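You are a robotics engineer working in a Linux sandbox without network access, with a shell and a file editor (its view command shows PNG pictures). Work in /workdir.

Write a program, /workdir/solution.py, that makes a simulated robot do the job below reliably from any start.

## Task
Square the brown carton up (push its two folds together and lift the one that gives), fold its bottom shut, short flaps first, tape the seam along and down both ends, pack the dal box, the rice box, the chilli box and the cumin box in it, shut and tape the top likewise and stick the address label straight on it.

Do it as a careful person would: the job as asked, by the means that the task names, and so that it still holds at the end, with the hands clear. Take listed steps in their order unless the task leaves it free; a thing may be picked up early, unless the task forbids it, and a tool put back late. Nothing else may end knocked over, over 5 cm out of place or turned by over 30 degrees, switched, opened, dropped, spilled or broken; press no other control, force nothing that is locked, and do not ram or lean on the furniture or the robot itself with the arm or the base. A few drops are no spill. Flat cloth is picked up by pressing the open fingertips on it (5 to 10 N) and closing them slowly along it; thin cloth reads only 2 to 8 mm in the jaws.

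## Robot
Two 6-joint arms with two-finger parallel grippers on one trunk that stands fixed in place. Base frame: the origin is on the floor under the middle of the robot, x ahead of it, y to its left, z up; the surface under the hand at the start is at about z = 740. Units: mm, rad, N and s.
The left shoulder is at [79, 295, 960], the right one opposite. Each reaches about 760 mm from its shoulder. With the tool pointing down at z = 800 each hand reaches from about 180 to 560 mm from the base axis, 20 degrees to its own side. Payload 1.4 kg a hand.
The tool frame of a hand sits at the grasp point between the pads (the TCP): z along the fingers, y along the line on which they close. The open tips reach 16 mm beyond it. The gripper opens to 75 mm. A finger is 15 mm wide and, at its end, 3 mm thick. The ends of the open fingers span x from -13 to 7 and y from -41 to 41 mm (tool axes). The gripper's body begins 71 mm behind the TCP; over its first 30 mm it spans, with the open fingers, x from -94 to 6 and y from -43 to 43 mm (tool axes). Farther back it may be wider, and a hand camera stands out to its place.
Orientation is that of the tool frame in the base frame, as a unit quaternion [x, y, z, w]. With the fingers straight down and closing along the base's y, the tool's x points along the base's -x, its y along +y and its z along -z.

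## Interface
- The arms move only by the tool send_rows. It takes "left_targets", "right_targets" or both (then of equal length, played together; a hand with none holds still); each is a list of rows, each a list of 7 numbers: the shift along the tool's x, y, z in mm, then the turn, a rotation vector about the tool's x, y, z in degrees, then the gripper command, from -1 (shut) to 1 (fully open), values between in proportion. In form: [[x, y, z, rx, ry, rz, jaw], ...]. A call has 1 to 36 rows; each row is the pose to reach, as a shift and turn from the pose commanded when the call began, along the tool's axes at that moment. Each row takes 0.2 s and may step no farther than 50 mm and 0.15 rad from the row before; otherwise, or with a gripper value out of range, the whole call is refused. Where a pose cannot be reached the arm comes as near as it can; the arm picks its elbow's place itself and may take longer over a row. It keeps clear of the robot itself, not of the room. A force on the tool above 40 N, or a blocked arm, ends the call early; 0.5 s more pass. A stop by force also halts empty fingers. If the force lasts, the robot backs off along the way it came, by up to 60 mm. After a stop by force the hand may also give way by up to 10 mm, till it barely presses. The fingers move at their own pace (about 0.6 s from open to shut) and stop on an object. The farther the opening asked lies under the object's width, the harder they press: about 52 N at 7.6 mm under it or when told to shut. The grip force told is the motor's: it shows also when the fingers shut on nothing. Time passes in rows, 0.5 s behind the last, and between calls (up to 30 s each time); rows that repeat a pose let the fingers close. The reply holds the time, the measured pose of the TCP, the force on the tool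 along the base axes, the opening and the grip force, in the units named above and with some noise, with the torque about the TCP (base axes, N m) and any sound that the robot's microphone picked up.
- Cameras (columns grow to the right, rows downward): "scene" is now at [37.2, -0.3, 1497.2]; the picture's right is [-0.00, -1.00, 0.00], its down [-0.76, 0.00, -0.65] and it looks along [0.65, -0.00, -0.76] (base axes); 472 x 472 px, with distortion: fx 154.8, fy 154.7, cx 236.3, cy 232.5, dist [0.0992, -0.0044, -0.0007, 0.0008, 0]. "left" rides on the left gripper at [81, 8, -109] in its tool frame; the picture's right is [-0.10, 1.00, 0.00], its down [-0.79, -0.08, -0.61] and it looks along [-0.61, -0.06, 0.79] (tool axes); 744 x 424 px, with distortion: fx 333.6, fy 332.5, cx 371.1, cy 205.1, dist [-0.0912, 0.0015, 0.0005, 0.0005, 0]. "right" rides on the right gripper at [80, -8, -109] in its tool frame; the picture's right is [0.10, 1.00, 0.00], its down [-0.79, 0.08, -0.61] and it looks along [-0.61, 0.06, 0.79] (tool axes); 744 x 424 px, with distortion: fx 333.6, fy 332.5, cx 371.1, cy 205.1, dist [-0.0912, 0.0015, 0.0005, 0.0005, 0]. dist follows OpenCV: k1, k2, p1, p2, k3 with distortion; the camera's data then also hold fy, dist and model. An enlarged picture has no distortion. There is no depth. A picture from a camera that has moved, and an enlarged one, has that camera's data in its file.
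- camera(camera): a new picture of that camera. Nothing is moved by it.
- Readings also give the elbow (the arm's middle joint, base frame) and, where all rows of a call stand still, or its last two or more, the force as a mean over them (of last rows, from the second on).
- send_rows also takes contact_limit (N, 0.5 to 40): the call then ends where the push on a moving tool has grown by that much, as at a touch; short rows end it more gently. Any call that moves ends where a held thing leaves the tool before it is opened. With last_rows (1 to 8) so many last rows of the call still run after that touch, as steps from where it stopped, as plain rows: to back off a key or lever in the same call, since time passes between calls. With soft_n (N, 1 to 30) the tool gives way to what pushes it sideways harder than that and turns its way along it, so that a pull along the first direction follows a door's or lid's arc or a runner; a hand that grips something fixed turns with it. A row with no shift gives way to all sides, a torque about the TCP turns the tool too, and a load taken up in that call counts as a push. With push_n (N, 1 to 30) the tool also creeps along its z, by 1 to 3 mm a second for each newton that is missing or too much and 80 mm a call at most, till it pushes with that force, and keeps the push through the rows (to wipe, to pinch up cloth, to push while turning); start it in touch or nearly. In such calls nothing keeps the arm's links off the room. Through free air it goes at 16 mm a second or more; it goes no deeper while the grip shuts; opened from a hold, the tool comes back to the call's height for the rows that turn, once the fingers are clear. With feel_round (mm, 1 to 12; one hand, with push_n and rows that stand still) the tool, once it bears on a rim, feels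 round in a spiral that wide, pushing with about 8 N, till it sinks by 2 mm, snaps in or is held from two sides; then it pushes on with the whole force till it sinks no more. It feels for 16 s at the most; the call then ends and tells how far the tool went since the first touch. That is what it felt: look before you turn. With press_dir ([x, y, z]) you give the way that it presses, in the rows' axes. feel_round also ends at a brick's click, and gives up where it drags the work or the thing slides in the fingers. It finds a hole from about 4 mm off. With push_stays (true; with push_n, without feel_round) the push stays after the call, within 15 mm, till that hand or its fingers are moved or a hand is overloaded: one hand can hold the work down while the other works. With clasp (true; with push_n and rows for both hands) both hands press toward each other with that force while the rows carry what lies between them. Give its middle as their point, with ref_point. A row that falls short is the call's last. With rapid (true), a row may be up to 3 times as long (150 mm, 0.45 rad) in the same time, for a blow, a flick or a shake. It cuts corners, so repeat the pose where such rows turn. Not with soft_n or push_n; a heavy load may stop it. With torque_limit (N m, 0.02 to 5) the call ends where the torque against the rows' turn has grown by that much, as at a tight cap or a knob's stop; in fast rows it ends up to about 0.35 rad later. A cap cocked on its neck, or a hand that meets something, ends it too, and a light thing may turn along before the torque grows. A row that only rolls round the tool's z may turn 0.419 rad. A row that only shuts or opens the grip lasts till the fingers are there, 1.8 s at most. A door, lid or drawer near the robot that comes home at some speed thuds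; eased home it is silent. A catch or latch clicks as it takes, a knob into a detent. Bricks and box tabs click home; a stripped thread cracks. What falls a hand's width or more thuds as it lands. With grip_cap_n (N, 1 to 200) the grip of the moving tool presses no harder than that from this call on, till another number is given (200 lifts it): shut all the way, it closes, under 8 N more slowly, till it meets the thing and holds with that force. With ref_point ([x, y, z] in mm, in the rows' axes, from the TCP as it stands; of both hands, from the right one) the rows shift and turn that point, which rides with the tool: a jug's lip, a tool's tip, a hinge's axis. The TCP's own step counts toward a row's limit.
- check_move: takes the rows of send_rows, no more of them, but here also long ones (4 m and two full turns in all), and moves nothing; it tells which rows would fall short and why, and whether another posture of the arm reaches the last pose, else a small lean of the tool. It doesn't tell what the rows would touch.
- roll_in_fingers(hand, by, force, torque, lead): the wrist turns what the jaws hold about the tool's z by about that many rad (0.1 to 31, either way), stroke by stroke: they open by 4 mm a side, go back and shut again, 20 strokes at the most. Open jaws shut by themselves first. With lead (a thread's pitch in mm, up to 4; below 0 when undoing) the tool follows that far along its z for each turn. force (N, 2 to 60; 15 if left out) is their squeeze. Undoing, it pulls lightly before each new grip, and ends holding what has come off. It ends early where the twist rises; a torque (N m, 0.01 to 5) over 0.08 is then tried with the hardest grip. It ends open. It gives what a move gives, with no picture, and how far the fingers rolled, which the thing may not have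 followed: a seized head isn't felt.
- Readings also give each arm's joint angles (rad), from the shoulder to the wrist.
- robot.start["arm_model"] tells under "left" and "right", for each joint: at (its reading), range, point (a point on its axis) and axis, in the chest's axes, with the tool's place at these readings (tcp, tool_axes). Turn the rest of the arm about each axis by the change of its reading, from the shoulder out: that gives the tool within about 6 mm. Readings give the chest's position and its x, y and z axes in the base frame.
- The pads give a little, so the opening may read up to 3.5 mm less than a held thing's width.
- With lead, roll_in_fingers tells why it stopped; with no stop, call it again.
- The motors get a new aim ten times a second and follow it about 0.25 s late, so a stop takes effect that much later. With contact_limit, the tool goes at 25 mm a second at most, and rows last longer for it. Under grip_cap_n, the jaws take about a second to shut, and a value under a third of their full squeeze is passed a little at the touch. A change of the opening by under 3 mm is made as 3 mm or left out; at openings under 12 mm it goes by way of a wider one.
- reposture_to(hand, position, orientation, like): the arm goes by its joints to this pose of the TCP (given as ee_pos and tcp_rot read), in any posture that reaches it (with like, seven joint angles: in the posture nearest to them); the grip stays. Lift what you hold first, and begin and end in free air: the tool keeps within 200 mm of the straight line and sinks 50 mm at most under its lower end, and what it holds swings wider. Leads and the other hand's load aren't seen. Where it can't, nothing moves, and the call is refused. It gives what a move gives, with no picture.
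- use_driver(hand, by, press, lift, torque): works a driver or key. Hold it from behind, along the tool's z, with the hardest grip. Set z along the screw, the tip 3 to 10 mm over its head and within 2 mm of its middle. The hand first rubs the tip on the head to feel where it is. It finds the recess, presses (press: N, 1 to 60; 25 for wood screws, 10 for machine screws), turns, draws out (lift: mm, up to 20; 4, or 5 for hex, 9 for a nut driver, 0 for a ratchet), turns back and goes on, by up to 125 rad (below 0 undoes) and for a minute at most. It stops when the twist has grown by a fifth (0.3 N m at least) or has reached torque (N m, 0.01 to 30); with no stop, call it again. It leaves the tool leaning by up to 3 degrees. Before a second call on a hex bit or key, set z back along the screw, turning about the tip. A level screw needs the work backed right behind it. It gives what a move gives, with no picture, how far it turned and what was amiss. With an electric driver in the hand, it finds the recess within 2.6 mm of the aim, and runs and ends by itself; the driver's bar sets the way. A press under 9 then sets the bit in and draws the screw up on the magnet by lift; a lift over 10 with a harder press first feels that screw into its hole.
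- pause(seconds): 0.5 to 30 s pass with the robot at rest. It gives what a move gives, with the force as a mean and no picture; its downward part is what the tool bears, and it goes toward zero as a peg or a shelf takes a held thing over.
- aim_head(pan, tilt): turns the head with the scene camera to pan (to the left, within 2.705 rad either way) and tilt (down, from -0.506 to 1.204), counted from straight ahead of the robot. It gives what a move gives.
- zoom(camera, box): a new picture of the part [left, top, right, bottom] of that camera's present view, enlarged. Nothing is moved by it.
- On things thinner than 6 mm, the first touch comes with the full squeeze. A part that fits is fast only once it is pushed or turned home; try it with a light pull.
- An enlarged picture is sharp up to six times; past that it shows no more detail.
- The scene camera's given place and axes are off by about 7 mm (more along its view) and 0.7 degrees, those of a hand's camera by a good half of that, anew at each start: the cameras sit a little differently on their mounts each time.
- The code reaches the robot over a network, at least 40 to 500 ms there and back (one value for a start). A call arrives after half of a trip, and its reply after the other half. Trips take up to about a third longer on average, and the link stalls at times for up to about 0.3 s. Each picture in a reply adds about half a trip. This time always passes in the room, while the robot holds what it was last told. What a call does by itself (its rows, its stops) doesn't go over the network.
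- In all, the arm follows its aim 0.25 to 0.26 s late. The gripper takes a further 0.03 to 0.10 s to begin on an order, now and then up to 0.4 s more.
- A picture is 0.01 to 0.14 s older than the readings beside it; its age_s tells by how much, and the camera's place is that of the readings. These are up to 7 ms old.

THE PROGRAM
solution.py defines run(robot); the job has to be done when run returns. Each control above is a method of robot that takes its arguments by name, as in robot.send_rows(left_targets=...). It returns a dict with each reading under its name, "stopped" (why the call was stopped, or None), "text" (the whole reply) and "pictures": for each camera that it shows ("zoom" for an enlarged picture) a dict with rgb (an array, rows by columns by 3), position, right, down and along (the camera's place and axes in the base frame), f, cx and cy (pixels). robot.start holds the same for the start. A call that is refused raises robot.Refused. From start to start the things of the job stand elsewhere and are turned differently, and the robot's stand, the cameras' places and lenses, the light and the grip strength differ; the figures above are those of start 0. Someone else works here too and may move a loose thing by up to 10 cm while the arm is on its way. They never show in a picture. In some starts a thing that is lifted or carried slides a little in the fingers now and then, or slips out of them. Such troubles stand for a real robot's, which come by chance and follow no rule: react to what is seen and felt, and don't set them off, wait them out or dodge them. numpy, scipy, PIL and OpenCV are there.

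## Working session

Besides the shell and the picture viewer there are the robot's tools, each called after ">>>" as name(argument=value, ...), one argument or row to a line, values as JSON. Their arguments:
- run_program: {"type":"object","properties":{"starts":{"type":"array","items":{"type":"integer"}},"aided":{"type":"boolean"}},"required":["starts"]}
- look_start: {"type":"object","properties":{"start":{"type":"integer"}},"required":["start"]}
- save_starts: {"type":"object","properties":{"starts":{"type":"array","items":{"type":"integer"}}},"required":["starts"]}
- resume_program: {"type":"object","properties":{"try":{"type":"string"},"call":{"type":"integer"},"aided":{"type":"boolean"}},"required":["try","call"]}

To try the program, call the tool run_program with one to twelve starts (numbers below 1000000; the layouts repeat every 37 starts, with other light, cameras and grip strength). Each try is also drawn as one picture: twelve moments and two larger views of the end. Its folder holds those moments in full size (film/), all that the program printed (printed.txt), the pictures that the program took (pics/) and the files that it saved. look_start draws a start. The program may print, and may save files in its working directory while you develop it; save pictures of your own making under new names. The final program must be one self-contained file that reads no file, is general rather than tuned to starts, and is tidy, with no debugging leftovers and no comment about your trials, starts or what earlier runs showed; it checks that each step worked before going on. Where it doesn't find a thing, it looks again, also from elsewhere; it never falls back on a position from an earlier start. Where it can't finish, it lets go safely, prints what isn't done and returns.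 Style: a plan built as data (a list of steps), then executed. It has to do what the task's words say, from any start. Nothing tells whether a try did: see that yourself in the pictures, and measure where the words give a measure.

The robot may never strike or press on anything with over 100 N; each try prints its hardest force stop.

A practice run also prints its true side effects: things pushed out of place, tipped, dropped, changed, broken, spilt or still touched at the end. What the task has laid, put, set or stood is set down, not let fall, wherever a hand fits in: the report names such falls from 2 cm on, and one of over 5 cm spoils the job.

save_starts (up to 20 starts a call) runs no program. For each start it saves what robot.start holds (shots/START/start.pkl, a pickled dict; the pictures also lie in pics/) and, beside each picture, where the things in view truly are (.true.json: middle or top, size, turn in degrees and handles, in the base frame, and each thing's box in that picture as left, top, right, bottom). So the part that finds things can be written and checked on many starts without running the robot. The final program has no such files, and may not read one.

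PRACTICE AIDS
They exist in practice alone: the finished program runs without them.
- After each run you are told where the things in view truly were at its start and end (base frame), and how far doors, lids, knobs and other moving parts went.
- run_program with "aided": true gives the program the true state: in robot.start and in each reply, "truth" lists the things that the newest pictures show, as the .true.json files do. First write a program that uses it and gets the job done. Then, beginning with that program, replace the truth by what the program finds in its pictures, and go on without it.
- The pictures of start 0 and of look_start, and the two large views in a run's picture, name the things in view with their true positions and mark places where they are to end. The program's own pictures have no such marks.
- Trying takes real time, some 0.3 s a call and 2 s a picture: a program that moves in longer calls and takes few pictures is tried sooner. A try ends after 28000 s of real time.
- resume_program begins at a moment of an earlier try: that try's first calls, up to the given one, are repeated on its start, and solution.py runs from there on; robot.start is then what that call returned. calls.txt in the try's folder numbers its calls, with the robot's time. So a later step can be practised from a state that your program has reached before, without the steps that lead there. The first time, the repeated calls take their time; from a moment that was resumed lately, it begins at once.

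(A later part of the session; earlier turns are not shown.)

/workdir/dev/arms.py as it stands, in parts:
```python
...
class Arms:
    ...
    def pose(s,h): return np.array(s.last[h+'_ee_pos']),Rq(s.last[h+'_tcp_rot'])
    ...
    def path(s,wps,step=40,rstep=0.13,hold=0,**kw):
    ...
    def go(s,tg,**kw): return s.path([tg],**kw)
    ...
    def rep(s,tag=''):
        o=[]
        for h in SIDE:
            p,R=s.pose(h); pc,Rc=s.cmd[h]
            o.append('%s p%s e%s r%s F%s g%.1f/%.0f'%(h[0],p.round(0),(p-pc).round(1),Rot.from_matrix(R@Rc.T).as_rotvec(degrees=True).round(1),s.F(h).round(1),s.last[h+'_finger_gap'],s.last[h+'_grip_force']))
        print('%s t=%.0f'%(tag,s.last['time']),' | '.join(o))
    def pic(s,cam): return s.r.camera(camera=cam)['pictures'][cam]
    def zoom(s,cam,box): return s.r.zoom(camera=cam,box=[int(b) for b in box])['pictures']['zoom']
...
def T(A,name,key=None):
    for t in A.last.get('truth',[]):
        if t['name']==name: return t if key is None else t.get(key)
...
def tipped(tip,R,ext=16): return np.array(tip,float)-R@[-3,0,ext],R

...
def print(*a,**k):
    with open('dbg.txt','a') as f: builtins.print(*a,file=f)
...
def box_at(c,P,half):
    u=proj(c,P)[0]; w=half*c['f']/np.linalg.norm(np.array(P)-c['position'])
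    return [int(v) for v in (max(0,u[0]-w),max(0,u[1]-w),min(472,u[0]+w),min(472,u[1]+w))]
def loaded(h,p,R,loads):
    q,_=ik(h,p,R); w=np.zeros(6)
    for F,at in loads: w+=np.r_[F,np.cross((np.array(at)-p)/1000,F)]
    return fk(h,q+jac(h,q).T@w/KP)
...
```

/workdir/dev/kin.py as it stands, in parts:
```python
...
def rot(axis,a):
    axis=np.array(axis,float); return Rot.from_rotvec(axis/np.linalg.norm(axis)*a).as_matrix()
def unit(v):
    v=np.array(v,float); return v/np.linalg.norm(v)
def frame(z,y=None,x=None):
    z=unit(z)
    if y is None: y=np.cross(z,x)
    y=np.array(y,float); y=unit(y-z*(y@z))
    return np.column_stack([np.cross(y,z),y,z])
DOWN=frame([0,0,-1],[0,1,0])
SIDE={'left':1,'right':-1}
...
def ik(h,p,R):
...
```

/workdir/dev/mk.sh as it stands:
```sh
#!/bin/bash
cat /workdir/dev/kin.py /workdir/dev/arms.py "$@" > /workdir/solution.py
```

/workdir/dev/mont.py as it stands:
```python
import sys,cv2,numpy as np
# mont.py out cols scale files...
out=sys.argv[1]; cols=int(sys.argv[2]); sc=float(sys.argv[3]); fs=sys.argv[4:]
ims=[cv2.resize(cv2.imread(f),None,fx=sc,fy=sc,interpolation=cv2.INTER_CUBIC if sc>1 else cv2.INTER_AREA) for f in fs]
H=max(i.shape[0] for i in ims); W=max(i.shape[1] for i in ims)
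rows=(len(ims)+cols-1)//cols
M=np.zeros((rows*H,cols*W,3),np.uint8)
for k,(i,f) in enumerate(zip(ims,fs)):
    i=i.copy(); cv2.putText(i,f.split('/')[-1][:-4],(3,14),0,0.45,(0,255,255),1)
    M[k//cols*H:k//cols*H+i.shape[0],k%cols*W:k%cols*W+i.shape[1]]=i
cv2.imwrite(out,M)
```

View /workdir/v/a.png

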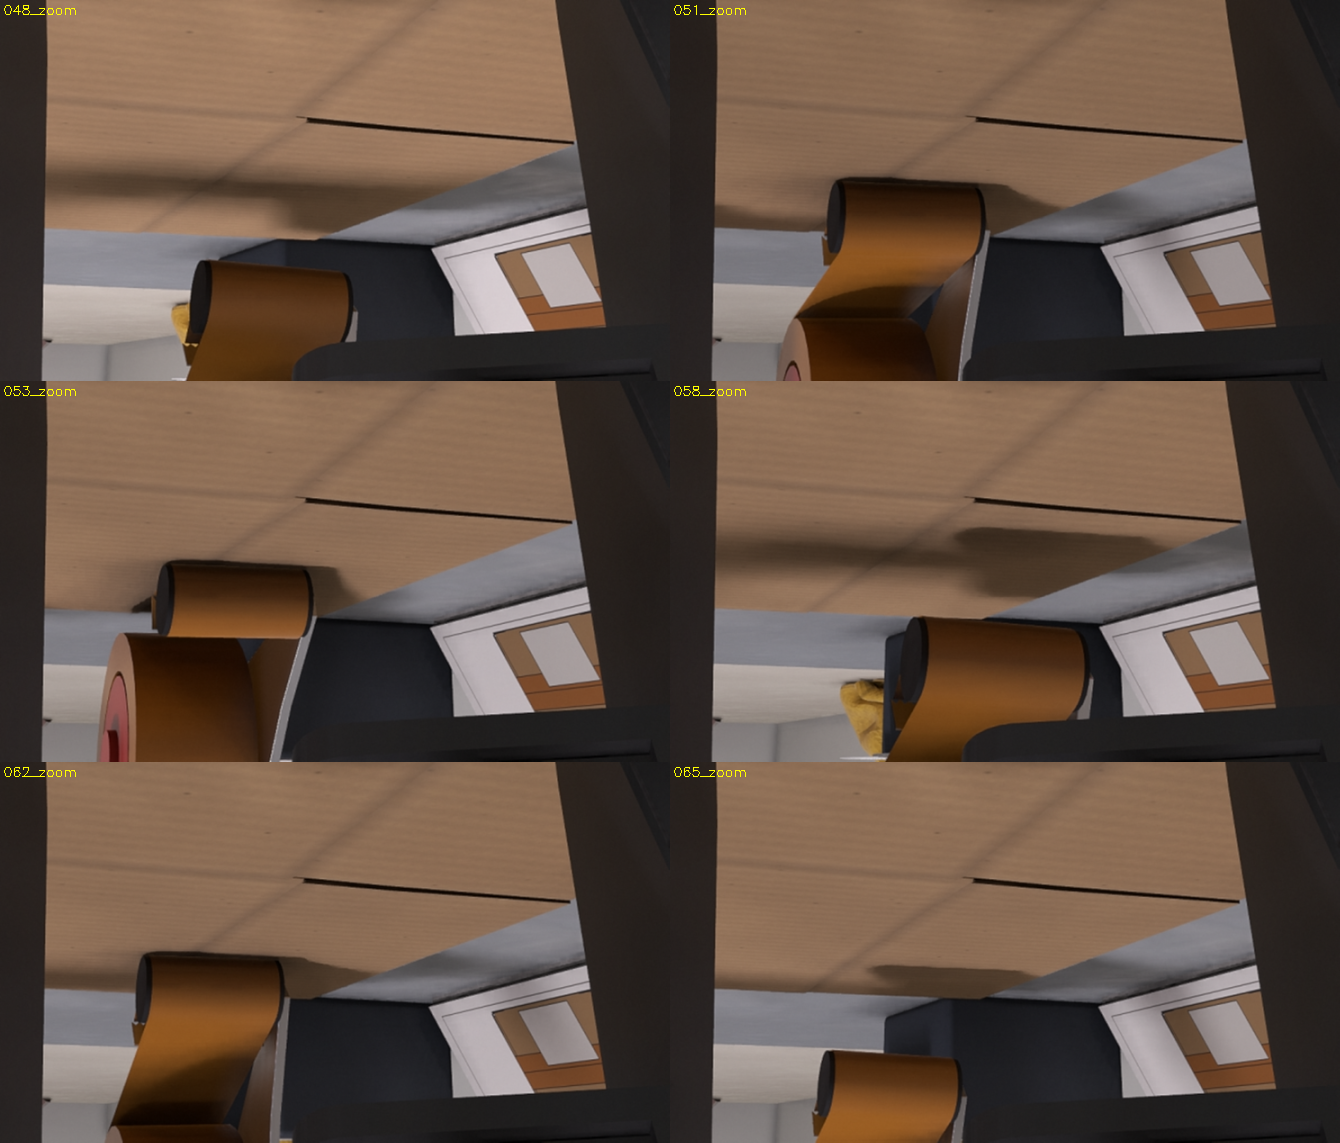

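```bash
cd /workdir
cat > dev/s2.py <<'E'
exec(open('/workdir/dev/kin.py').read())
np.set_printoptions(suppress=True,linewidth=200,precision=2)
def clasp(h,C,yaw,chi,beta,flip):
    s=SIDE[h]; Rz=rot([0,0,1],yaw); t=np.array([np.cos(chi),0,-np.sin(chi)]); n=np.array([0,-s,0.])
    z=n*np.cos(beta)+t*np.sin(beta); x=(n*np.sin(beta)-t*np.cos(beta))*flip
    R=Rz@frame(z,x=x); return C+Rz@(-n*122)-R@[0,0,16],R
for flip in (1,-1):
  for beta in (25,35,45):
    for chi0 in (-10,0,10,20,30):
        o=[]
        for C in ((350,-50),(420,-100),(420,0),(480,-50),(540,-50)):
          for yaw in (0,20):
            m=9
            for k,z in ((0,850),(45,940),(90,900),(90,850)):
                for h in SIDE:
                    p,R=clasp(h,np.array([*C,z]),np.radians(yaw),np.radians(chi0+k),np.radians(beta),flip); m=min(m,ik(h,p,R)[1])
            o.append(m)
        print(flip,beta,chi0,np.array(o))
E
python3 dev/s2.py
```

```text
1 25 -10 [-0.91 -1.97 -0.8  -1.38 -0.47 -0.84 -0.31 -0.97 -0.07 -1.05]
1 25 0 [-0.54 -1.08 -0.2  -0.95 -0.25 -0.72 -0.02 -1.17  0.19 -1.19]
1 25 10 [-0.35 -0.97 -0.1  -0.79 -0.01 -0.58  0.16 -0.65 -0.03 -1.09]
1 25 20 [-0.15 -0.84 -0.11 -0.91  0.25 -0.51  0.04 -0.73 -0.41 -1.19]
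1 25 30 [ 0.07 -0.92 -0.13 -1.05  0.27 -0.74 -0.15 -0.8  -0.55 -1.29]
1 35 -10 [-1.   -1.29 -0.71 -1.29 -0.6  -1.   -0.39 -0.61 -0.16 -0.68]
1 35 0 [-0.69 -1.18 -0.31 -0.61 -0.38 -0.86 -0.13 -0.47  0.08 -0.86]
1 35 10 [-0.47 -1.03 -0.12 -0.64 -0.12 -0.68  0.08 -0.54 -0.02 -1.04]
1 35 20 [-0.22 -0.84  0.02 -0.72  0.16 -0.48  0.03 -0.64 -0.4  -1.2 ]
1 35 30 [ 0.06 -0.64 -0.11 -0.79  0.19 -0.68 -0.19 -0.75 -0.53 -1.35]
1 45 -10 [-1.14 -1.33 -0.78 -0.81 -0.73 -1.12 -0.5  -0.7  -0.26 -0.51]
1 45 0 [-0.89 -1.18 -0.45 -0.62 -0.51 -0.96 -0.25 -0.52 -0.03 -0.76]
1 45 10 [-0.59 -0.97 -0.17 -0.54 -0.24 -0.74  0.01 -0.46 -0.05 -0.99]
1 45 20 [-0.28 -0.69  0.06 -0.64  0.08 -0.53 -0.01 -0.62 -0.39 -1.21]
1 45 30 [ 0.07 -0.46 -0.13 -0.73  0.1  -0.65 -0.28 -0.82 -0.53 -1.41]
-1 25 -10 [-1.29 -2.41 -1.06 -0.91 -0.79 -1.1  -0.59 -1.54 -0.35 -1.09]
-1 25 0 [-1.03 -1.12 -0.56 -1.04 -0.59 -0.98 -0.33 -0.7  -0.1  -1.16]
-1 25 10 [-0.71 -0.97 -0.26 -0.86 -0.34 -0.82 -0.08 -0.95 -0.22 -1.14]
-1 25 20 [-0.43 -0.9  -0.13 -0.88 -0.03 -0.71 -0.11 -1.   -0.43 -1.35]
-1 25 30 [-0.1  -1.02 -0.31 -0.93  0.14 -0.79 -0.44 -0.96 -0.56 -1.55]
-1 35 -10 [-1.4  -1.28 -1.02 -1.61 -0.89 -1.1  -0.67 -0.67 -0.42 -0.47]
-1 35 0 [-1.23 -0.97 -0.71 -0.58 -0.7  -0.95 -0.43 -0.5  -0.19 -0.77]
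-1 35 10 [-0.94 -0.74 -0.26 -0.85 -0.42 -0.74 -0.12 -0.59 -0.25 -1.06]
-1 35 20 [-0.44 -0.44 -0.06 -0.8  -0.08 -0.61 -0.12 -0.74 -0.39 -1.33]
-1 35 30 [-0.   -0.46 -0.27 -0.84  0.05 -0.71 -0.55 -0.99 -0.64 -1.58]
-1 45 -10 [-1.48 -1.14 -1.1  -0.97 -0.95 -1.05 -0.74 -0.65 -0.49 -0.45]
-1 45 0 [-1.37 -0.8  -0.85 -0.42 -0.76 -0.85 -0.51 -0.44 -0.26 -0.66]
-1 45 10 [-1.14 -0.46 -0.47 -0.36 -0.46 -0.57 -0.2  -0.49 -0.24 -0.99]
-1 45 20 [-0.63 -0.19 -0.03 -0.68 -0.08 -0.55 -0.18 -0.73 -0.46 -1.31]
-1 45 30 [-0.07 -0.42 -0.27 -0.77 -0.05 -0.66 -0.54 -1.01 -0.79 -1.59]
```

```bash
cd /workdir; cat >> dev/arms.py <<'E'
def cstate(A):
    o={}
    for t in A.last.get('truth',[]):
        n=t['name']
        if n.startswith('brown'):
            n=''.join(w[0] for w in n.split()[2:]) or 'C'
            o[n]=t['now'] if 'now' in t else (t.get('centre',t.get('top')),t.get('yaw'),t.get('tilt'))
    return ' '.join('%s:%s'%(k,str(o[k]).replace('.0','').replace(' ','')) for k in ('C','i','lw','rw','bw','lbf','rbf','fbf','bbf','ltf','rtf','ftf','btf') if k in o)
def st(A,tag): A.rep(tag); print('     ',cstate(A))
def push(h,tip,R,F=(0,0,0),jaw=None):
    p,R=tipped(tip,R); c=loaded(h,p,R,[(np.array(F,float),np.array(tip,float))])
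    return c if jaw is None else (*c,jaw)
D=np.radians
E
cat > dev/e7.py <<'E'
def run(robot):
    A=Arms(robot); robot.aim_head(pan=0,tilt=0.95)
    t=T(A,'brown carton inside'); Rz=rot([0,0,1],np.radians(t['yaw']+90)); C=np.array(t['top'])*[1,1,0]+Rz@[44.5,0,0]
    W=lambda y,z,x=0:C+Rz@[x,y,z]
    lean=lambda a:Rz@rot([1,0,0],D(a))@DOWN
    A.go({'left':(*tipped(W(135,820),lean(-10)),-1),'right':(*tipped(W(-310,820),lean(20)),-1)},hold=2)
    c=A.pic('scene'); BOX=box_at(c,W(-90,830),300)
    A.go({'left':tipped(W(135,736),lean(-10)),'right':tipped(W(-310,736),lean(20))},step=15,hold=2); A.rep()
    z0={h:736+A.pose(h)[0][2]-A.cmd[h][0][2] for h in SIDE}; print(z0)
    def cmd(th,out=0,P=None):
        if P is None: P=np.interp(th,[9,15,25,40,60,90],[20,15,10,5,2,1])
        s=np.interp(th,[15,100],[0,70]); t=D(th); r=170-min(th,40)*0.3
        Q=W(-120-s-r*np.cos(t)-out,z0['right']-1+r*np.sin(t)); L=W(121-s,z0['left']+np.interp(th,[40,80],[0,8])); u=unit(L-Q)
        return {'left':push('left',L,lean(-np.interp(th,[15,80],[10,50])),-P*u*[1,1,0]-[0,0,np.interp(th,[30,50],[3,0])]),'right':push('right',Q,lean(np.interp(th,[2,60],[20,55])),u*P)}
    A.path([cmd(2,15,0),cmd(2,0,3)],step=6,hold=1); A.go(cmd(2),step=12); st(A,'pushed')
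    th0=2
    for th in (11,26,59,101):
        A.path([cmd(a) for a in range(th0+3,th+1,3)],hold=1); th0=th; st(A,'th%d'%th)
    A.zoom('scene',BOX)
    A.path([cmd(a,0,0) for a in range(98,45,-5)],hold=2); st(A,'back')
    A.go({'left':tipped(W(110,860),lean(-40)),'right':tipped(W(-370,900),lean(40))},hold=1); st(A,'free'); A.zoom('scene',BOX)
E
dev/mk.sh dev/e7.py
cat > dev/show.sh <<'E'
#!/bin/bash
cd /workdir; d=$(ls -d runs/* | tail -1); echo $d; cat $d/dbg.txt; grep -A12 Traceback $d/printed.txt; python3 dev/mont.py v/a.png ${1:-3} ${2:-1} $(ls $d/pics/*.png | tail -${3:-3})
E
chmod +x dev/show.sh
```

```text
(no output)
```

>>> run_program(
  starts=[12],
  aided=true,
)

```text
start 12: the program ran to its end; ended at 30 s after 14 calls; force stops 0; side effects: none; picture: runs/020_start12/film.png
truly, at the start (base frame, mm): brown carton middle [379.0, -32.0, 742.0], turned -85.0 degrees; dal box middle [372.0, 301.0, 773.0], turned 47.0 degrees; brown carton inside top [335.0, -36.0, 828.0], turned -85.0 degrees; rice box middle [541.0, 344.0, 773.0], turned 143.0 degrees; chilli box middle [516.0, 163.0, 770.0], turned 87.0 degrees; cumin box middle [664.0, 269.0, 770.0], turned -35.0 degrees; address label middle [658.0, -371.0, 815.0], turned -91.0 degrees; brown carton left bottom flap middle [286.0, -6.0, 749.0], turned to 0.0 degrees (shut 90.0, open 0.0); brown carton front bottom flap middle [286.0, -41.0, 742.0], turned to 0.0 degrees (shut 90.0, open 0.0); brown carton left wall middle [376.0, 3.0, 749.0], turned to 2.0 degrees (shut 90.0, open 0.0); brown carton back bottom flap middle [301.0, -210.0, 752.0], turned to 0.0 degrees (shut 90.0, open 0.0); brown carton back wall middle [394.0, -202.0, 752.0], turned to 178.0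 degrees (shut 90.0, open 0.0); brown carton left top flap middle [465.0, 11.0, 749.0], turned to 0.0 degrees (shut 90.0, open 0.0); brown carton front top flap middle [473.0, -24.0, 742.0], turned to 0.0 degrees (shut 90.0, open 0.0); brown carton back top flap middle [488.0, -193.0, 752.0], turned to 0.0 degrees (shut 90.0, open 0.0)
truly, at the end (base frame, mm): brown carton middle [380.0, -49.0, 742.0], turned -83.0 degrees; dal box middle [372.0, 301.0, 773.0], turned 47.0 degrees; brown carton inside top [336.0, -55.0, 828.0], turned -83.0 degrees; rice box middle [541.0, 344.0, 773.0], turned 143.0 degrees; chilli box middle [516.0, 163.0, 770.0], turned 87.0 degrees; cumin box middle [664.0, 269.0, 770.0], turned -35.0 degrees; address label middle [658.0, -371.0, 815.0], turned -91.0 degrees; brown carton left wall middle [376.0, -15.0, 749.0], turned to 2.0 degrees (shut 90.0, open 0.0); brown carton left bottom flap middle [287.0, -25.0, 748.0], turned to 0.3 degrees (shut 90.0, open 0.0); brown carton left top flap middle [465.0, -4.0, 748.0], turned to 0.4 degrees (shut 90.0, open 0.0); brown carton right wall middle [403.0, -253.0, 745.0], turned to 2.0 degrees (shut 90.0, open 0.0); brown carton front bottom flap middle [287.0, -60.0, 742.0], turned to 0.0 degrees (shut 90.0, open 0.0); brown carton front top flap middle [473.0, -39.0, 742.0], turned to -0.0 degrees (shut 90.0, open 0.0); brown carton right bottom flap middle [314.0, -263.0, 745.0], turned to 0.0 degrees (shut 90.0, open 0.0); brown carton back wall middle [399.0, -218.0, 752.0], turned to 178.0 degrees (shut 90.0, open 0.0); brown carton right top flap middle [493.0, -243.0, 745.0], turned to -0.0 degrees (shut 90.0, open 0.0)
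truly, parts that move: brown carton left bottom flap turns from 90 (shut) to 0 (open) degrees: 0 at the start, -0.1 to 0.3 on the way, 0.3 at the end; brown carton front bottom flap turns from 90 (shut) to 0 (open) degrees: 0 at the start, 0 to 0.3 on the way, 0 at the end; brown carton left wall turns from 90 (shut) to 0 (open) degrees: 2 at the start, 2 to 2.1 on the way, 2 at the end; brown carton back bottom flap turns from 90 (shut) to 0 (open) degrees: 0 at the start, 0 to 0.3 on the way, 0.3 at the end; brown carton back wall turns from 90 (shut) to 0 (open) degrees: 178 at the start, 177.9 to 178 on the way, 178 at the end; brown carton left top flap turns from 90 (shut) to 0 (open) degrees: 0 at the start, 0 to 0.4 on the way, 0.4 at the end; brown carton front top flap turns from 90 (shut) to 0 (open) degrees: 0 at the start, 0 to 0 on the way, -0 at the end; brown carton back top flap turns from 90 (shut) to 0 (open) degrees: 0 at the start, 0 to 0.3 on the way, 0.3 at the end
```

```bash
cd /workdir; dev/show.sh 2 1 2
```

```text
runs/020_start12
 t=7 l p[366. 106. 757.] e[2.2 0.8 5.2] r[ 0.  -0.3 -0.1] F[-1.6  2.5  5.4] g0.0/39 | r p[ 405. -348.  757.] e[ 1.1 -1.4  5.8] r[-0.3 -0.4 -0.2] F[-0.1  0.   3.2] g0.0/38
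{'left': np.float64(741.2430759518046), 'right': np.float64(741.7649180674254)}
pushed t=13 l p[366.  90. 759.] e[-28.  100.6 -41.6] r[23.2  6.5  3. ] F[-0.8 20.   2. ] g0.0/39 | r p[ 397. -316.  762.] e[ 26.3 -76.3 -27.4] r[-17.2  -8.7   2.1] F[ -0.5 -18.3   0.9] g0.0/38
      C:([378,-26,742],-85,0) i:([334,-30,829],-85,None) lw:2 bw:178 lbf:0 fbf:0 bbf:0 ltf:0 ftf:0 btf:0
th11 t=14 l p[366.  90. 758.] e[-26.6  92.5 -36.1] r[21.2  6.2  2.4] F[-1.6 18.8  3.2] g0.0/39 | r p[ 397. -317.  783.] e[ 21.8 -70.6 -29.5] r[-16.9  -7.5   2.8] F[  1.9 -15.6  -1.2] g0.0/38
      C:([378,-26,748],-85,3) i:([333,-25,834],-85,None) lw:2 bw:178 lbf:0 fbf:0 bbf:0 ltf:0 ftf:0 btf:0
th26 t=16 l p[366.  94. 758.] e[-13.8  52.9 -12.9] r[12.2  3.2  1.5] F[-4.3 12.   5.2] g0.0/39 | r p[ 397. -317.  820.] e[  6.5 -37.9 -15.8] r[-9.7 -2.8  1.9] F[ 0.3 -8.3  0. ] g0.0/38
      C:([378,-25,759],-85,8) i:([332,-16,845],-85,None) lw:2.1 bw:177.9 lbf:0 fbf:0 bbf:0 ltf:0 ftf:0 btf:0
th59 t=20 l p[370.  61. 762.] e[ 0.2  6.7 -0.3] r[ 2.2 -0.9  0.2] F[-1.7  0.9  1.5] g0.0/39 | r p[ 399. -284.  884.] e[ 1.7 -6.8 -1.7] r[-1.4 -1.4 -0.1] F[-0.6 -0.6  0.1] g0.0/39
      C:([382,-56,797],-85,27) i:([333,-22,873],-85,None) lw:2.1 bw:177.9 lbf:0 fbf:0.3 bbf:0 ltf:0 ftf:-0 btf:0
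th101 t=24 l p[370.  56. 762.] e[-1.6 27.2  0.5] r[1.9 2.6 2.3] F[-3.1 18.7 11.3] g0.0/39 | r p[ 399. -239.  935.] e[  8.2 -35.5  30.9] r[-0.3 -1.9 -5.2] F[  1.1 -25.   16.7] g0.0/39
      C:([381,-48,813],-84,37) i:([331,-1,883],-84,None) lw:2.1 bw:178 lbf:-0.1 fbf:0.2 bbf:0 ltf:0 ftf:-0 btf:0
back t=28 l p[367.  67. 757.] e[ 0.4 -3.1  1. ] r[-1.1 -0.4  0.2] F[-0.2 -0.7  0.1] g0.0/38 | r p[ 400. -296.  866.] e[ 0.1 -0.4 -2.5] r[ 0.1  0.3 -0.1] F[ 1.2  0.2 -1. ] g0.0/38
      C:([382,-59,793],-84,25) i:([333,-27,871],-84,None) lw:2 bw:178 lbf:-0.1 rbf:-0 bbf:0 ltf:0 rtf:0.1 ftf:-0 btf:0
  !! unreachable right 3 5 [ 409. -411.  912.] [-0.49  0.95  0.89  1.73  1.   -0.7 ] -0.2
  ## None ['right hand out of reach, approached as far as the arm can: row 3 (row 3: joint 4 at its end (1 is at the shoulder); short by 22.0 mm and 0.017 rad)']
free t=29 l p[365.  83. 841.] e[0. 0. 0.] r[0. 0. 0.] F[ 0.4 -1.5 -2. ] g0.0/38 | r p[ 405. -362.  895.] e[0. 0. 0.] r[0. 0. 0.] F[-2.4  1.1 -1.1] g0.0/38
      C:([380,-49,742],-83,0) i:([336,-55,828],-83,None) lw:2 bw:178 lbf:0.3 rbf:0 fbf:0 bbf:0.3 ltf:0.4 rtf:-0 ftf:-0
```

View /workdir/v/a.png

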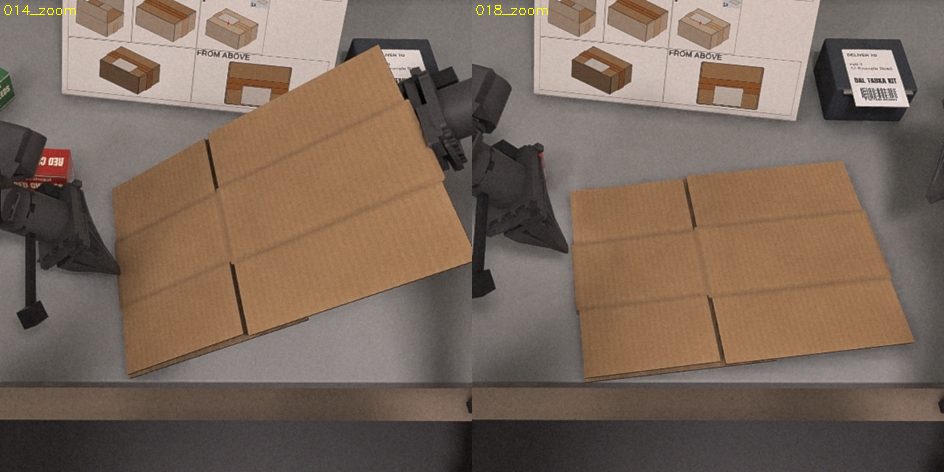

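```bash
cd /workdir
python3 - <<'E'
s=open('dev/e7.py').read()
s=s.replace('lean(-10)','lean(-40)').replace('lean(20)','lean(35)').replace('[10,50]','[40,50]').replace('[20,55]','[35,50]').replace("z0['right']-1+","z0['right']+")
s=s.replace("W(110,860),lean(-40)","W(110,840),lean(-40)").replace("W(-370,900),lean(40)","W(-360,870),lean(40)")
s+='''
    t=T(A,'brown carton'); Rz=rot([0,0,1],np.radians(t['yaw']+90)); C=np.array(t['centre'])*[1,1,0]; th=T(A,'brown carton left wall','now')
    def top(th,up=0,F=0,y=-70):
        return {'right':push('right',W(y-170*np.cos(D(th)),748+170*np.sin(D(th))+up),Rz@rot([0,1,0],D(-20))@rot([1,0,0],D(20))@DOWN,[0,0,-F])}
    A.go({'left':tipped(W(230,900),lean(-30))})
    A.path([top(th,30,0,-170),top(th,30),top(th,0,1)],step=20,hold=1); st(A,'on')
    for a in (90,110,135):
        A.path([top(b,0,np.interp(b,[70,90],[2,5])) for b in np.linspace(th,a,6)],step=15,hold=1); th=a; st(A,'a%d'%a)
    A.zoom('scene',BOX)
    A.path([top(b,10,0) for b in np.linspace(135,90,10)]+[top(90,40)],step=15,hold=2); st(A,'off'); A.zoom('scene',BOX)
'''
open('dev/e7.py','w').write(s)
E
dev/mk.sh dev/e7.py
```

```text
(no output)
```

>>> run_program(
  starts=[12],
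  aided=true,
)

```text
start 12: the program ran to its end; ended at 48 s after 22 calls; force stops 0; side effects: none; picture: runs/021_start12/film.png
truly, at the start (base frame, mm): brown carton middle [379.0, -32.0, 742.0], turned -85.0 degrees; dal box middle [372.0, 301.0, 773.0], turned 47.0 degrees; brown carton inside top [335.0, -36.0, 828.0], turned -85.0 degrees; rice box middle [541.0, 344.0, 773.0], turned 143.0 degrees; chilli box middle [516.0, 163.0, 770.0], turned 87.0 degrees; cumin box middle [664.0, 269.0, 770.0], turned -35.0 degrees; address label middle [658.0, -371.0, 815.0], turned -91.0 degrees; brown carton left bottom flap middle [286.0, -6.0, 749.0], turned to 0.0 degrees (shut 90.0, open 0.0); brown carton front bottom flap middle [286.0, -41.0, 742.0], turned to 0.0 degrees (shut 90.0, open 0.0); brown carton left wall middle [376.0, 3.0, 749.0], turned to 2.0 degrees (shut 90.0, open 0.0); brown carton back bottom flap middle [301.0, -210.0, 752.0], turned to 0.0 degrees (shut 90.0, open 0.0); brown carton back wall middle [394.0, -202.0, 752.0], turned to 178.0 degrees (shut 90.0, open 0.0); brown carton left top flap middle [465.0, 11.0, 749.0], turned to 0.0 degrees (shut 90.0, open 0.0); brown carton front top flap middle [473.0, -24.0, 742.0], turned to 0.0 degrees (shut 90.0, open 0.0); brown carton back top flap middle [488.0, -193.0, 752.0], turned to 0.0 degrees (shut 90.0, open 0.0)
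truly, at the end (base frame, mm): brown carton middle [384.0, -57.0, 742.0], turned -85.0 degrees; dal box middle [372.0, 301.0, 773.0], turned 47.0 degrees; brown carton inside top [340.0, -61.0, 828.0], turned -85.0 degrees; rice box middle [541.0, 344.0, 773.0], turned 143.0 degrees; chilli box middle [516.0, 163.0, 770.0], turned 87.0 degrees; cumin box middle [664.0, 269.0, 770.0], turned -35.0 degrees; address label middle [658.0, -371.0, 815.0], turned -91.0 degrees; brown carton back wall middle [396.0, -201.0, 835.0], turned to 148.2 degrees (shut 90.0, open 0.0); brown carton back bottom flap middle [302.0, -209.0, 835.0], turned to 0.0 degrees (shut 90.0, open 0.0); brown carton back top flap middle [489.0, -194.0, 835.0], turned to 0.0 degrees (shut 90.0, open 0.0); brown carton left wall middle [380.0, -9.0, 790.0], turned to 31.8 degrees (shut 90.0, open 0.0); brown carton right bottom flap middle [310.0, -257.0, 787.0], turned to 0.0 degrees (shut 90.0, open 0.0); brown carton left bottom flap middle [290.0, -16.0, 790.0], turned to 0.0 degrees (shut 90.0, open 0.0); brown carton left top flap middle [470.0, -1.0, 790.0], turned to 0.0 degrees (shut 90.0, open 0.0); brown carton front bottom flap middle [290.0, -65.0, 742.0], turned to 0.0 degrees (shut 90.0, open 0.0); brown carton front top flap middle [478.0, -50.0, 742.0], turned to 0.0 degrees (shut 90.0, open 0.0)
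truly, parts that move: brown carton left bottom flap turns from 90 (shut) to 0 (open) degrees: 0 at the start, 0 to 0 on the way, 0 at the end; brown carton front bottom flap turns from 90 (shut) to 0 (open) degrees: 0 at the start, 0 to 0 on the way, 0 at the end; brown carton left wall turns from 90 (shut) to 0 (open) degrees: 2 at the start, 2 to 101.3 on the way, 31.8 at the end; brown carton back bottom flap turns from 90 (shut) to 0 (open) degrees: 0 at the start, 0 to 0 on the way, 0 at the end; brown carton back wall turns from 90 (shut) to 0 (open) degrees: 178 at the start, 78.7 to 178 on the way, 148.2 at the end; brown carton left top flap turns from 90 (shut) to 0 (open) degrees: 0 at the start, 0 to 0 on the way, 0 at the end; brown carton front top flap turns from 90 (shut) to 0 (open) degrees: 0 at the start, 0 to 0 on the way, 0 at the end; brown carton back top flap turns from 90 (shut) to 0 (open) degrees: 0 at the start, 0 to 0 on the way, 0 at the end
```

```bash
cd /workdir; dev/show.sh 4 0.8 4
```

```text
runs/021_start12
 t=7 l p[365. 113. 756.] e[1.5 0.3 7.2] r[-0.3 -0.3 -0.1] F[-0.8  3.2  4.5] g0.0/39 | r p[ 404. -352.  757.] e[ 0.3 -1.6  7.8] r[-0.3 -0.4 -0.1] F[ 0.  -0.4  3.3] g0.0/38
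{'left': np.float64(743.2432889100962), 'right': np.float64(743.7935672913761)}
pushed t=12 l p[363.  95. 757.] e[ -7.4  48.9 -34.1] r[12.5  3.7  5.1] F[-3.  19.   5.2] g0.0/39 | r p[ 401. -324.  764.] e[ 24.1 -72.4 -34.6] r[-16.1 -10.7   3.1] F[  3.8 -19.9   0.5] g0.0/38
      C:([378,-30,742],-84,0) i:([334,-35,829],-84,None) lw:2 bw:178 lbf:0 fbf:0 bbf:0 ltf:0 ftf:0 btf:0
th11 t=14 l p[365.  95. 757.] e[ -5.5  44.7 -29.9] r[11.3  2.9  4.5] F[-1.7 17.1  3.3] g0.0/39 | r p[ 398. -324.  786.] e[ 17.1 -66.7 -31.6] r[-15.5  -8.2   3.1] F[  2.2 -16.    0.1] g0.0/38
      C:([377,-31,742],-85,0) i:([332,-35,828],-85,None) lw:9.4 bw:170.6 lbf:0 fbf:0 bbf:0 ltf:0 ftf:0 btf:0
th26 t=16 l p[368.  93. 756.] e[-0.2 25.1 -9.9] r[5.5 1.3 2.6] F[-0.1 10.2  4.5] g0.0/39 | r p[ 396. -322.  819.] e[  3.5 -38.5 -18.8] r[-9.4 -2.7  2.1] F[ 0.1 -9.6  1.6] g0.0/38
      C:([376,-35,742],-85,0) i:([331,-39,828],-85,None) lw:20.5 bw:159.5 lbf:0 fbf:0 bbf:0 ltf:0 ftf:0 btf:0
th59 t=19 l p[370.  82. 756.] e[ 0.4 24.  -6.5] r[4.8 1.3 2.4] F[-1.2 10.7  5.4] g0.0/38 | r p[ 398. -289.  886.] e[  1.1 -13.1  -3.7] r[-2.4 -1.  -0.1] F[ 1.  -5.   2.5] g0.0/38
      C:([380,-47,742],-85,0) i:([335,-51,829],-85,None) lw:49.1 bw:130.9 lbf:0 fbf:0 bbf:0 ltf:0 ftf:0 btf:0
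th101 t=23 l p[369.  39. 755.] e[-2.4 10.6 -8.3] r[3.1 0.8 1. ] F[-0.9  2.9  2.4] g0.0/38 | r p[ 390. -196.  926.] e[-1.   6.1 17.2] r[ 3.4  1.  -1.4] F[ 1.8 -1.8  3.4] g0.0/38
      C:([386,-92,743],-85,1) i:([342,-97,830],-85,None) lw:101.1 bw:78.9 lbf:0 fbf:0 bbf:0 ltf:0 ftf:0 btf:0
back t=27 l p[366.  70. 755.] e[-1.1 -2.8  0.3] r[-0.5  0.2 -0.2] F[-0.1  0.8  0.5] g0.0/38 | r p[ 400. -302.  888.] e[ 0.4 -6.2 15.5] r[ 0.6  0.5 -1.9] F[ 5.  -6.6  5.3] g0.0/38
      C:([386,-61,742],-85,0) i:([341,-65,829],-85,None) lw:50.2 rw:50.2 bw:129.8 lbf:0 rbf:-0 fbf:0 bbf:0 ltf:0 rtf:-0
  !! unreachable right 2 4 [ 409. -401.  882.] [-0.47  0.93  1.04  1.59  0.99 -0.68] -0.05
  ## None ['right hand out of reach, approached as far as the arm can: row 3 (row 3: joint 4 at its end (1 is at the shoulder); short by 13.0 mm and 0.017 rad)']
free t=29 l p[364.  86. 851.] e[0. 0. 0.] r[0. 0. 0.] F[-1.  -0.3 -1.4] g0.0/39 | r p[ 406. -388.  881.] e[0. 0. 0.] r[0. 0. 0.] F[-2.4  0.8 -0.1] g0.0/39
      C:([384,-59,742],-85,0) i:([340,-62,828],-85,None) lw:35.1 rw:35.1 bw:144.9 lbf:0 rbf:0 fbf:0 ltf:0 rtf:-0
on t=34 l p[360. 179. 913.] e[-0.3  1.2 -0.9] r[-0.2 -0.   0.2] F[ 0.8 -0.3 -0.1] g0.0/38 | r p[ 394. -274.  858.] e[ 1.9 -0.2  1.5] r[-0.3 -0.1 -0.1] F[-0.7  0.7  0.7] g0.0/38
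      C:([384,-58,742],-85,0) i:([340,-61,828],-85,None) lw:32.6 bw:147.4 lbf:0 rbf:0 fbf:0 bbf:0 ltf:0 ftf:0 btf:0
a90 t=38 l p[360. 179. 913.] e[-0.2  1.3 -0.8] r[-0.2 -0.1  0.3] F[ 0.2 -0.2 -0.4] g0.0/39 | r p[ 371. -144.  914.] e[ 0.1 -0.9 -1.6] r[-0.   0.2  0.2] F[-0.6 -0.8 -0.8] g0.0/38
      C:([384,-57,742],-85,0) i:([340,-61,828],-85,None) lw:31.8 bw:148.2 lbf:0 rbf:0 fbf:0 bbf:0 ltf:0 ftf:0 btf:0
a110 t=40 l p[360. 179. 913.] e[-0.1  1.3 -0.7] r[-0.2 -0.1  0.3] F[-0.6  0.7 -0.3] g0.0/39 | r p[365. -89. 902.] e[-0.6 -1.3 -1.4] r[0.  0.8 0.2] F[-0.6 -0.9  0.1] g0.0/38
      C:([384,-57,742],-85,0) i:([340,-61,828],-85,None) lw:31.8 bw:148.2 lbf:0 rbf:0 fbf:0 bbf:0 ltf:0 ftf:0 btf:0
a135 t=42 l p[360. 179. 913.] e[-0.1  1.3 -0.7] r[-0.2 -0.1  0.3] F[ 0.  -0.8 -0.4] g0.0/39 | r p[359. -30. 861.] e[-0.3 -1.5 -1. ] r[0.  0.5 0.1] F[ 0.4 -0.9 -0.1] g0.0/38
      C:([384,-57,742],-85,0) i:([340,-61,828],-85,None) lw:31.8 bw:148.2 lbf:0 rbf:0 fbf:0 bbf:0 ltf:0 ftf:0 btf:0
off t=47 l p[360. 179. 913.] e[ 0.   1.3 -0.6] r[-0.2 -0.1  0.3] F[ 0.6 -0.8  0.7] g0.0/38 | r p[ 383. -136.  966.] e[ 0.6 -0.6 -5.1] r[-0.4  0.9 -0.2] F[-0.6  0.5 -1. ] g0.0/39
      C:([384,-57,742],-85,0) i:([340,-61,828],-85,None) lw:31.8 bw:148.2 lbf:0 rbf:0 fbf:0 bbf:0 ltf:0 ftf:0 btf:0
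```

View /workdir/v/a.png

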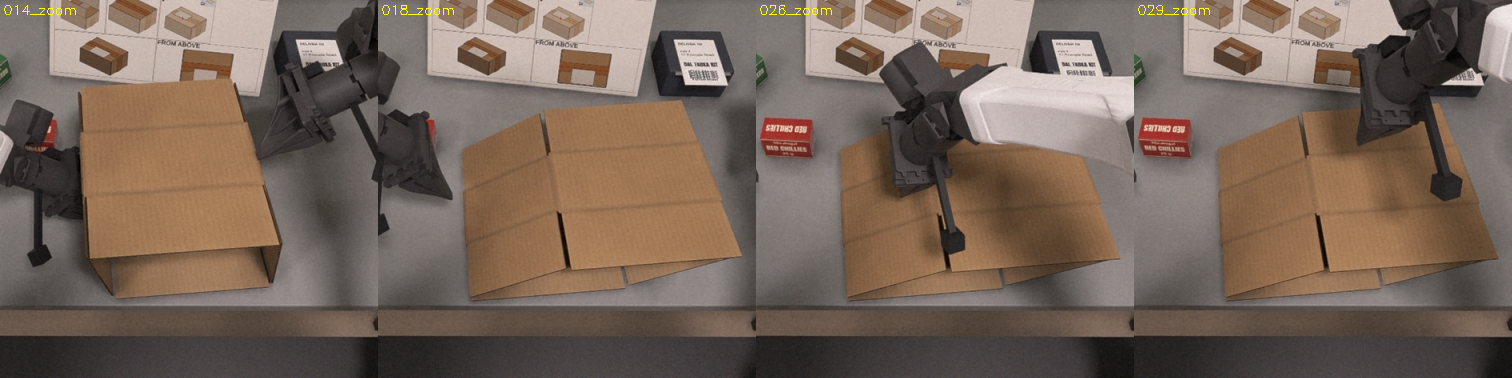

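```bash
cd /workdir; cat $(ls -d runs/* | tail -1)/calls.txt | tr '\n' ';'; cat > dev/e8.py <<'E'
def run(robot):
    A=Arms(robot)
    Rz=rot([0,0,1],D(5)); C=np.array([386,-92,0.]); W=lambda y,z,x=0:C+Rz@[x,y,z]
    lean=lambda a,f=0:Rz@rot([0,1,0],D(-f))@rot([1,0,0],D(a))@DOWN
    c=A.pic('scene'); BOX=box_at(c,W(0,830),300)
    def rr(th,r): return push('right',W(-120-r*np.cos(D(th))-4*np.sin(D(th)),744+r*np.sin(D(th))-4*np.cos(D(th))),lean(50-(th-100)*0.6),np.array([0,0.5,-1.5]))
    A.go({'right':rr(108,155),'left':push('left',W(122,750),lean(-52,10))},step=8,hold=1); st(A,'108')
    A.go({'right':rr(112,150),'left':push('left',W(210,760),lean(-52,20))},step=20,hold=1); st(A,'112')
    for th,r in ((120,140),(130,128),(138,118)):
        A.go({'right':rr(th,r)},step=8,hold=1); st(A,str(th))
    A.zoom('scene',BOX)
    A.path([{'right':rr(th,np.interp(th,[80,138],[150,118]))} for th in range(135,75,-5)]+[{'right':rr(70,150)}],hold=2); st(A,'free'); A.zoom('scene',BOX)
E
dev/mk.sh dev/e8.py
```

```text
1 1.2 s aim_head;2 4.2 s send_rows;3 4.6 s camera;4 7.2 s send_rows;5 9.9 s send_rows;6 12.2 s send_rows;7 13.9 s send_rows;8 15.9 s send_rows;9 19.2 s send_rows;10 23.2 s send_rows;11 23.6 s zoom;12 27.2 s send_rows;13 28.6 s send_rows;14 28.9 s zoom;15 30.6 s send_rows;16 33.9 s send_rows;17 37.7 s send_rows;18 40.1 s send_rows;19 42.4 s send_rows;20 42.7 s zoom;21 46.9 s send_rows;22 47.2 s zoom;
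```

>>> resume_program(
  try="021_start12",
  call=11,
  aided=true,
)

```text
start 12: the program ran to its end; ended at 38 s after 9 calls; force stops 0; side effects: kit carton right is still touched; picture: runs/022_start12/film.png
truly, at the start (base frame, mm): brown carton middle [379.0, -32.0, 742.0], turned -85.0 degrees; dal box middle [372.0, 301.0, 773.0], turned 47.0 degrees; brown carton inside top [335.0, -36.0, 828.0], turned -85.0 degrees; rice box middle [541.0, 344.0, 773.0], turned 143.0 degrees; chilli box middle [516.0, 163.0, 770.0], turned 87.0 degrees; cumin box middle [664.0, 269.0, 770.0], turned -35.0 degrees; address label middle [658.0, -371.0, 815.0], turned -91.0 degrees; brown carton left bottom flap middle [286.0, -6.0, 749.0], turned to 0.0 degrees (shut 90.0, open 0.0); brown carton front bottom flap middle [286.0, -41.0, 742.0], turned to 0.0 degrees (shut 90.0, open 0.0); brown carton left wall middle [376.0, 3.0, 749.0], turned to 2.0 degrees (shut 90.0, open 0.0); brown carton back bottom flap middle [301.0, -210.0, 752.0], turned to 0.0 degrees (shut 90.0, open 0.0); brown carton back wall middle [394.0, -202.0, 752.0], turned to 178.0 degrees (shut 90.0, open 0.0); brown carton left top flap middle [465.0, 11.0, 749.0], turned to 0.0 degrees (shut 90.0, open 0.0); brown carton front top flap middle [473.0, -24.0, 742.0], turned to 0.0 degrees (shut 90.0, open 0.0); brown carton back top flap middle [488.0, -193.0, 752.0], turned to 0.0 degrees (shut 90.0, open 0.0)
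truly, at the end (base frame, mm): brown carton middle [402.0, -254.0, 742.0], turned -82.0 degrees; dal box middle [372.0, 301.0, 773.0], turned 47.0 degrees; brown carton inside top [358.0, -260.0, 828.0], turned -82.0 degrees; rice box middle [541.0, 344.0, 773.0], turned 143.0 degrees; chilli box middle [516.0, 163.0, 770.0], turned 87.0 degrees; cumin box middle [664.0, 269.0, 770.0], turned -35.0 degrees; address label middle [658.0, -371.0, 815.0], turned -91.0 degrees; brown carton right wall middle [411.0, -316.0, 807.0], turned to 133.0 degrees (shut 90.0, open 0.0); brown carton right bottom flap middle [322.0, -329.0, 807.0], turned to -0.0 degrees (shut 90.0, open 0.0); brown carton right top flap middle [500.0, -304.0, 807.0], turned to -0.0 degrees (shut 90.0, open 0.0); brown carton back wall middle [385.0, -139.0, 870.0], turned to 47.0 degrees (shut 90.0, open 0.0); brown carton back bottom flap middle [293.0, -152.0, 870.0], turned to 0.0 degrees (shut 90.0, open 0.0); brown carton front bottom flap middle [309.0, -267.0, 742.0], turned to 0.0 degrees (shut 90.0, open 0.0); brown carton back top flap middle [478.0, -126.0, 870.0], turned to 0.0 degrees (shut 90.0, open 0.0); brown carton front top flap middle [495.0, -241.0, 742.0], turned to 0.0 degrees (shut 90.0, open 0.0); brown carton left wall middle [377.0, -76.0, 805.0], turned to 133.0 degrees (shut 90.0, open 0.0)
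truly, parts that move: brown carton left bottom flap turns from 90 (shut) to 0 (open) degrees: 0 at the start, 0 to 0 on the way, -0 at the end; brown carton front bottom flap turns from 90 (shut) to 0 (open) degrees: 0 at the start, 0 to 0 on the way, 0 at the end; brown carton left wall turns from 90 (shut) to 0 (open) degrees: 2 at the start, 2 to 135 on the way, 133 at the end; brown carton back bottom flap turns from 90 (shut) to 0 (open) degrees: 0 at the start, 0 to 0 on the way, 0 at the end; brown carton back wall turns from 90 (shut) to 0 (open) degrees: 178 at the start, 45 to 178 on the way, 47 at the end; brown carton left top flap turns from 90 (shut) to 0 (open) degrees: 0 at the start, 0 to 0 on the way, -0 at the end; brown carton front top flap turns from 90 (shut) to 0 (open) degrees: 0 at the start, 0 to 0 on the way, 0 at the end; brown carton back top flap turns from 90 (shut) to 0 (open) degrees: 0 at the start, 0 to 0 on the way, 0 at the end
```

```bash
cd /workdir; dev/show.sh 4 0.8 2
```

```text
runs/022_start12
108 t=26 l p[368.  37. 756.] e[-2.1 -4.7 -3.3] r[-0.9  1.1 -0.2] F[ 0.2  0.3 -2.8] g0.0/38 | r p[ 388. -168.  916.] e[-2.9 12.6 16.1] r[ 4.7  0.8 -0.2] F[ 1.8  2.  10.2] g0.0/38
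      C:([386,-95,745],-85,1) i:([341,-102,831],-85,None) lw:113.6 rw:113.6 bw:66.4 lbf:0 rbf:-0 fbf:0 bbf:0 ltf:0 rtf:-0
112 t=28 l p[364. 119. 769.] e[ 3.1 -9.8  0.9] r[-2.7  0.  -0.9] F[ 0.7 -0.3 -0.5] g0.0/38 | r p[ 387. -155.  909.] e[-3.1 16.1 16.8] r[5.3 0.6 0.4] F[-0.1  1.8  8.4] g0.0/39
      C:([385,-99,742],-84,0) i:([341,-103,828],-84,None) lw:118.1 rw:118.1 bw:61.9 lbf:-0 rbf:-0 bbf:0 ltf:-0 rtf:-0 btf:0
120 t=30 l p[363. 120. 769.] e[ 2.8 -9.7  0.8] r[-2.7  0.  -0.9] F[ 0.3  0.5 -0.6] g0.0/38 | r p[ 386. -156.  882.] e[-1.7  0.4  5.6] r[1.9 0.5 0.3] F[-0.6 -2.8  8. ] g0.0/39
      C:([391,-145,742],-83,0) i:([347,-150,828],-83,None) lw:135 rw:135 bw:45 lbf:-0 rbf:-0 fbf:0 bbf:0 ltf:-0 rtf:-0
130 t=32 l p[363. 120. 769.] e[ 2.7 -9.7  0.8] r[-2.7  0.  -0.9] F[ 1.3 -0.8 -0.9] g0.0/38 | r p[ 386. -143.  881.] e[-0.5 -1.5 26.1] r[ 3.3 -0.  -0.7] F[ 0.3 -5.9 19.2] g0.0/38
      C:([391,-134,742],-84,0) i:([347,-139,828],-84,None) lw:135 rw:135 bw:45 lbf:-0 rbf:-0 fbf:0 bbf:0 ltf:-0 rtf:-0
138 t=33 l p[363. 120. 769.] e[ 2.7 -9.7  0.8] r[-2.7  0.  -0.9] F[ 0.8 -0.5 -0.3] g0.0/39 | r p[ 386. -141.  880.] e[-0.  -6.7 43.4] r[ 4.4  0.3 -1. ] F[-2.5 -9.3 28.7] g0.0/39
      C:([392,-134,742],-84,0) i:([347,-139,828],-84,None) lw:135 rw:135 bw:45 lbf:-0 rbf:-0 fbf:0 bbf:0 ltf:-0 rtf:-0
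  !! unreachable right 12 15 [ 400. -282.  883.] [-0.32  0.99  1.25  1.67  0.56 -0.86] -0.13
  ## None ['right hand out of reach, approached as far as the arm can: row 13 (row 13: joint 4 at its end (1 is at the shoulder); short by 10.0 mm and 0.035 rad)']
free t=37 l p[363. 119. 769.] e[ 2.7 -9.8  0.8] r[-2.7  0.  -0.9] F[ 0.5  0.2 -0.6] g0.0/39 | r p[ 401. -277.  883.] e[0. 0. 0.] r[0. 0. 0.] F[-4.7  2.2  1.6] g0.0/39
      C:([402,-254,742],-82,0) i:([358,-260,828],-82,None) lw:133 rw:133 bw:47 rbf:-0 fbf:0 bbf:0 rtf:-0 ftf:0 btf:0
```

```bash
cd /workdir; cat $(ls -d runs/* | tail -1)/calls.txt | tail -9 | tr '\n' ';'; cat > dev/e8.py <<'E'
def run(robot):
    A=Arms(robot)
    Rz=rot([0,0,1],D(7)); C=np.array([391,-145,0.]); W=lambda y,z,x=0:C+Rz@[x,y,z]
    lean=lambda a,f=0:Rz@rot([0,1,0],D(-f))@rot([1,0,0],D(a))@DOWN
    c=A.pic('scene'); BOX=box_at(c,W(0,830),300)
    def rr(th,r): return push('right',W(-120-r*np.cos(D(th)),744+r*np.sin(D(th))),lean(35,20))
    A.path([{'right':rr(th,190)} for th in range(135,75,-10)]+[{'right':rr(70,210)}],hold=2); st(A,'free'); A.zoom('scene',BOX)
    t=T(A,'brown carton'); Rz=rot([0,0,1],np.radians(t['yaw']+90)); C=np.array(t['centre'])*[1,1,0]; th=T(A,'brown carton left wall','now')
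    def cl(x,z,out=0,F=0,sh=np.zeros(3),w=0):
        o={}
        for h,s in SIDE.items():
            o[h]=push(h,W(s*(122+out)-(z-744)/np.tan(D(th)),z,x)+sh,lean(-50*s,25),Rz@[0,-s*F,w])
        return o
    A.path([cl(-35,880,40),cl(-35,827,30),cl(-35,827,0,1)],step=20,hold=1); A.go(cl(-35,827,0,5),step=8,hold=1); st(A,'clasp')
    for z in (30,70,110):
        A.go(cl(-35,827,0,5,np.array([0,0,z]),0.5),step=15,hold=1); st(A,'up%d'%z)
    A.zoom('scene',BOX)
    A.go(cl(-35,827,0,2.5,np.array([0,0,z]),0.5),step=15,hold=5); st(A,'light');A.zoom('scene',BOX)
E
dev/mk.sh dev/e8.py
```

```text
12 24.1 s camera;13 26.0 s send_rows;14 28.1 s send_rows;15 29.8 s send_rows;16 31.6 s send_rows;17 33.3 s send_rows;18 33.7 s zoom;19 37.3 s send_rows;20 37.6 s zoom;
```

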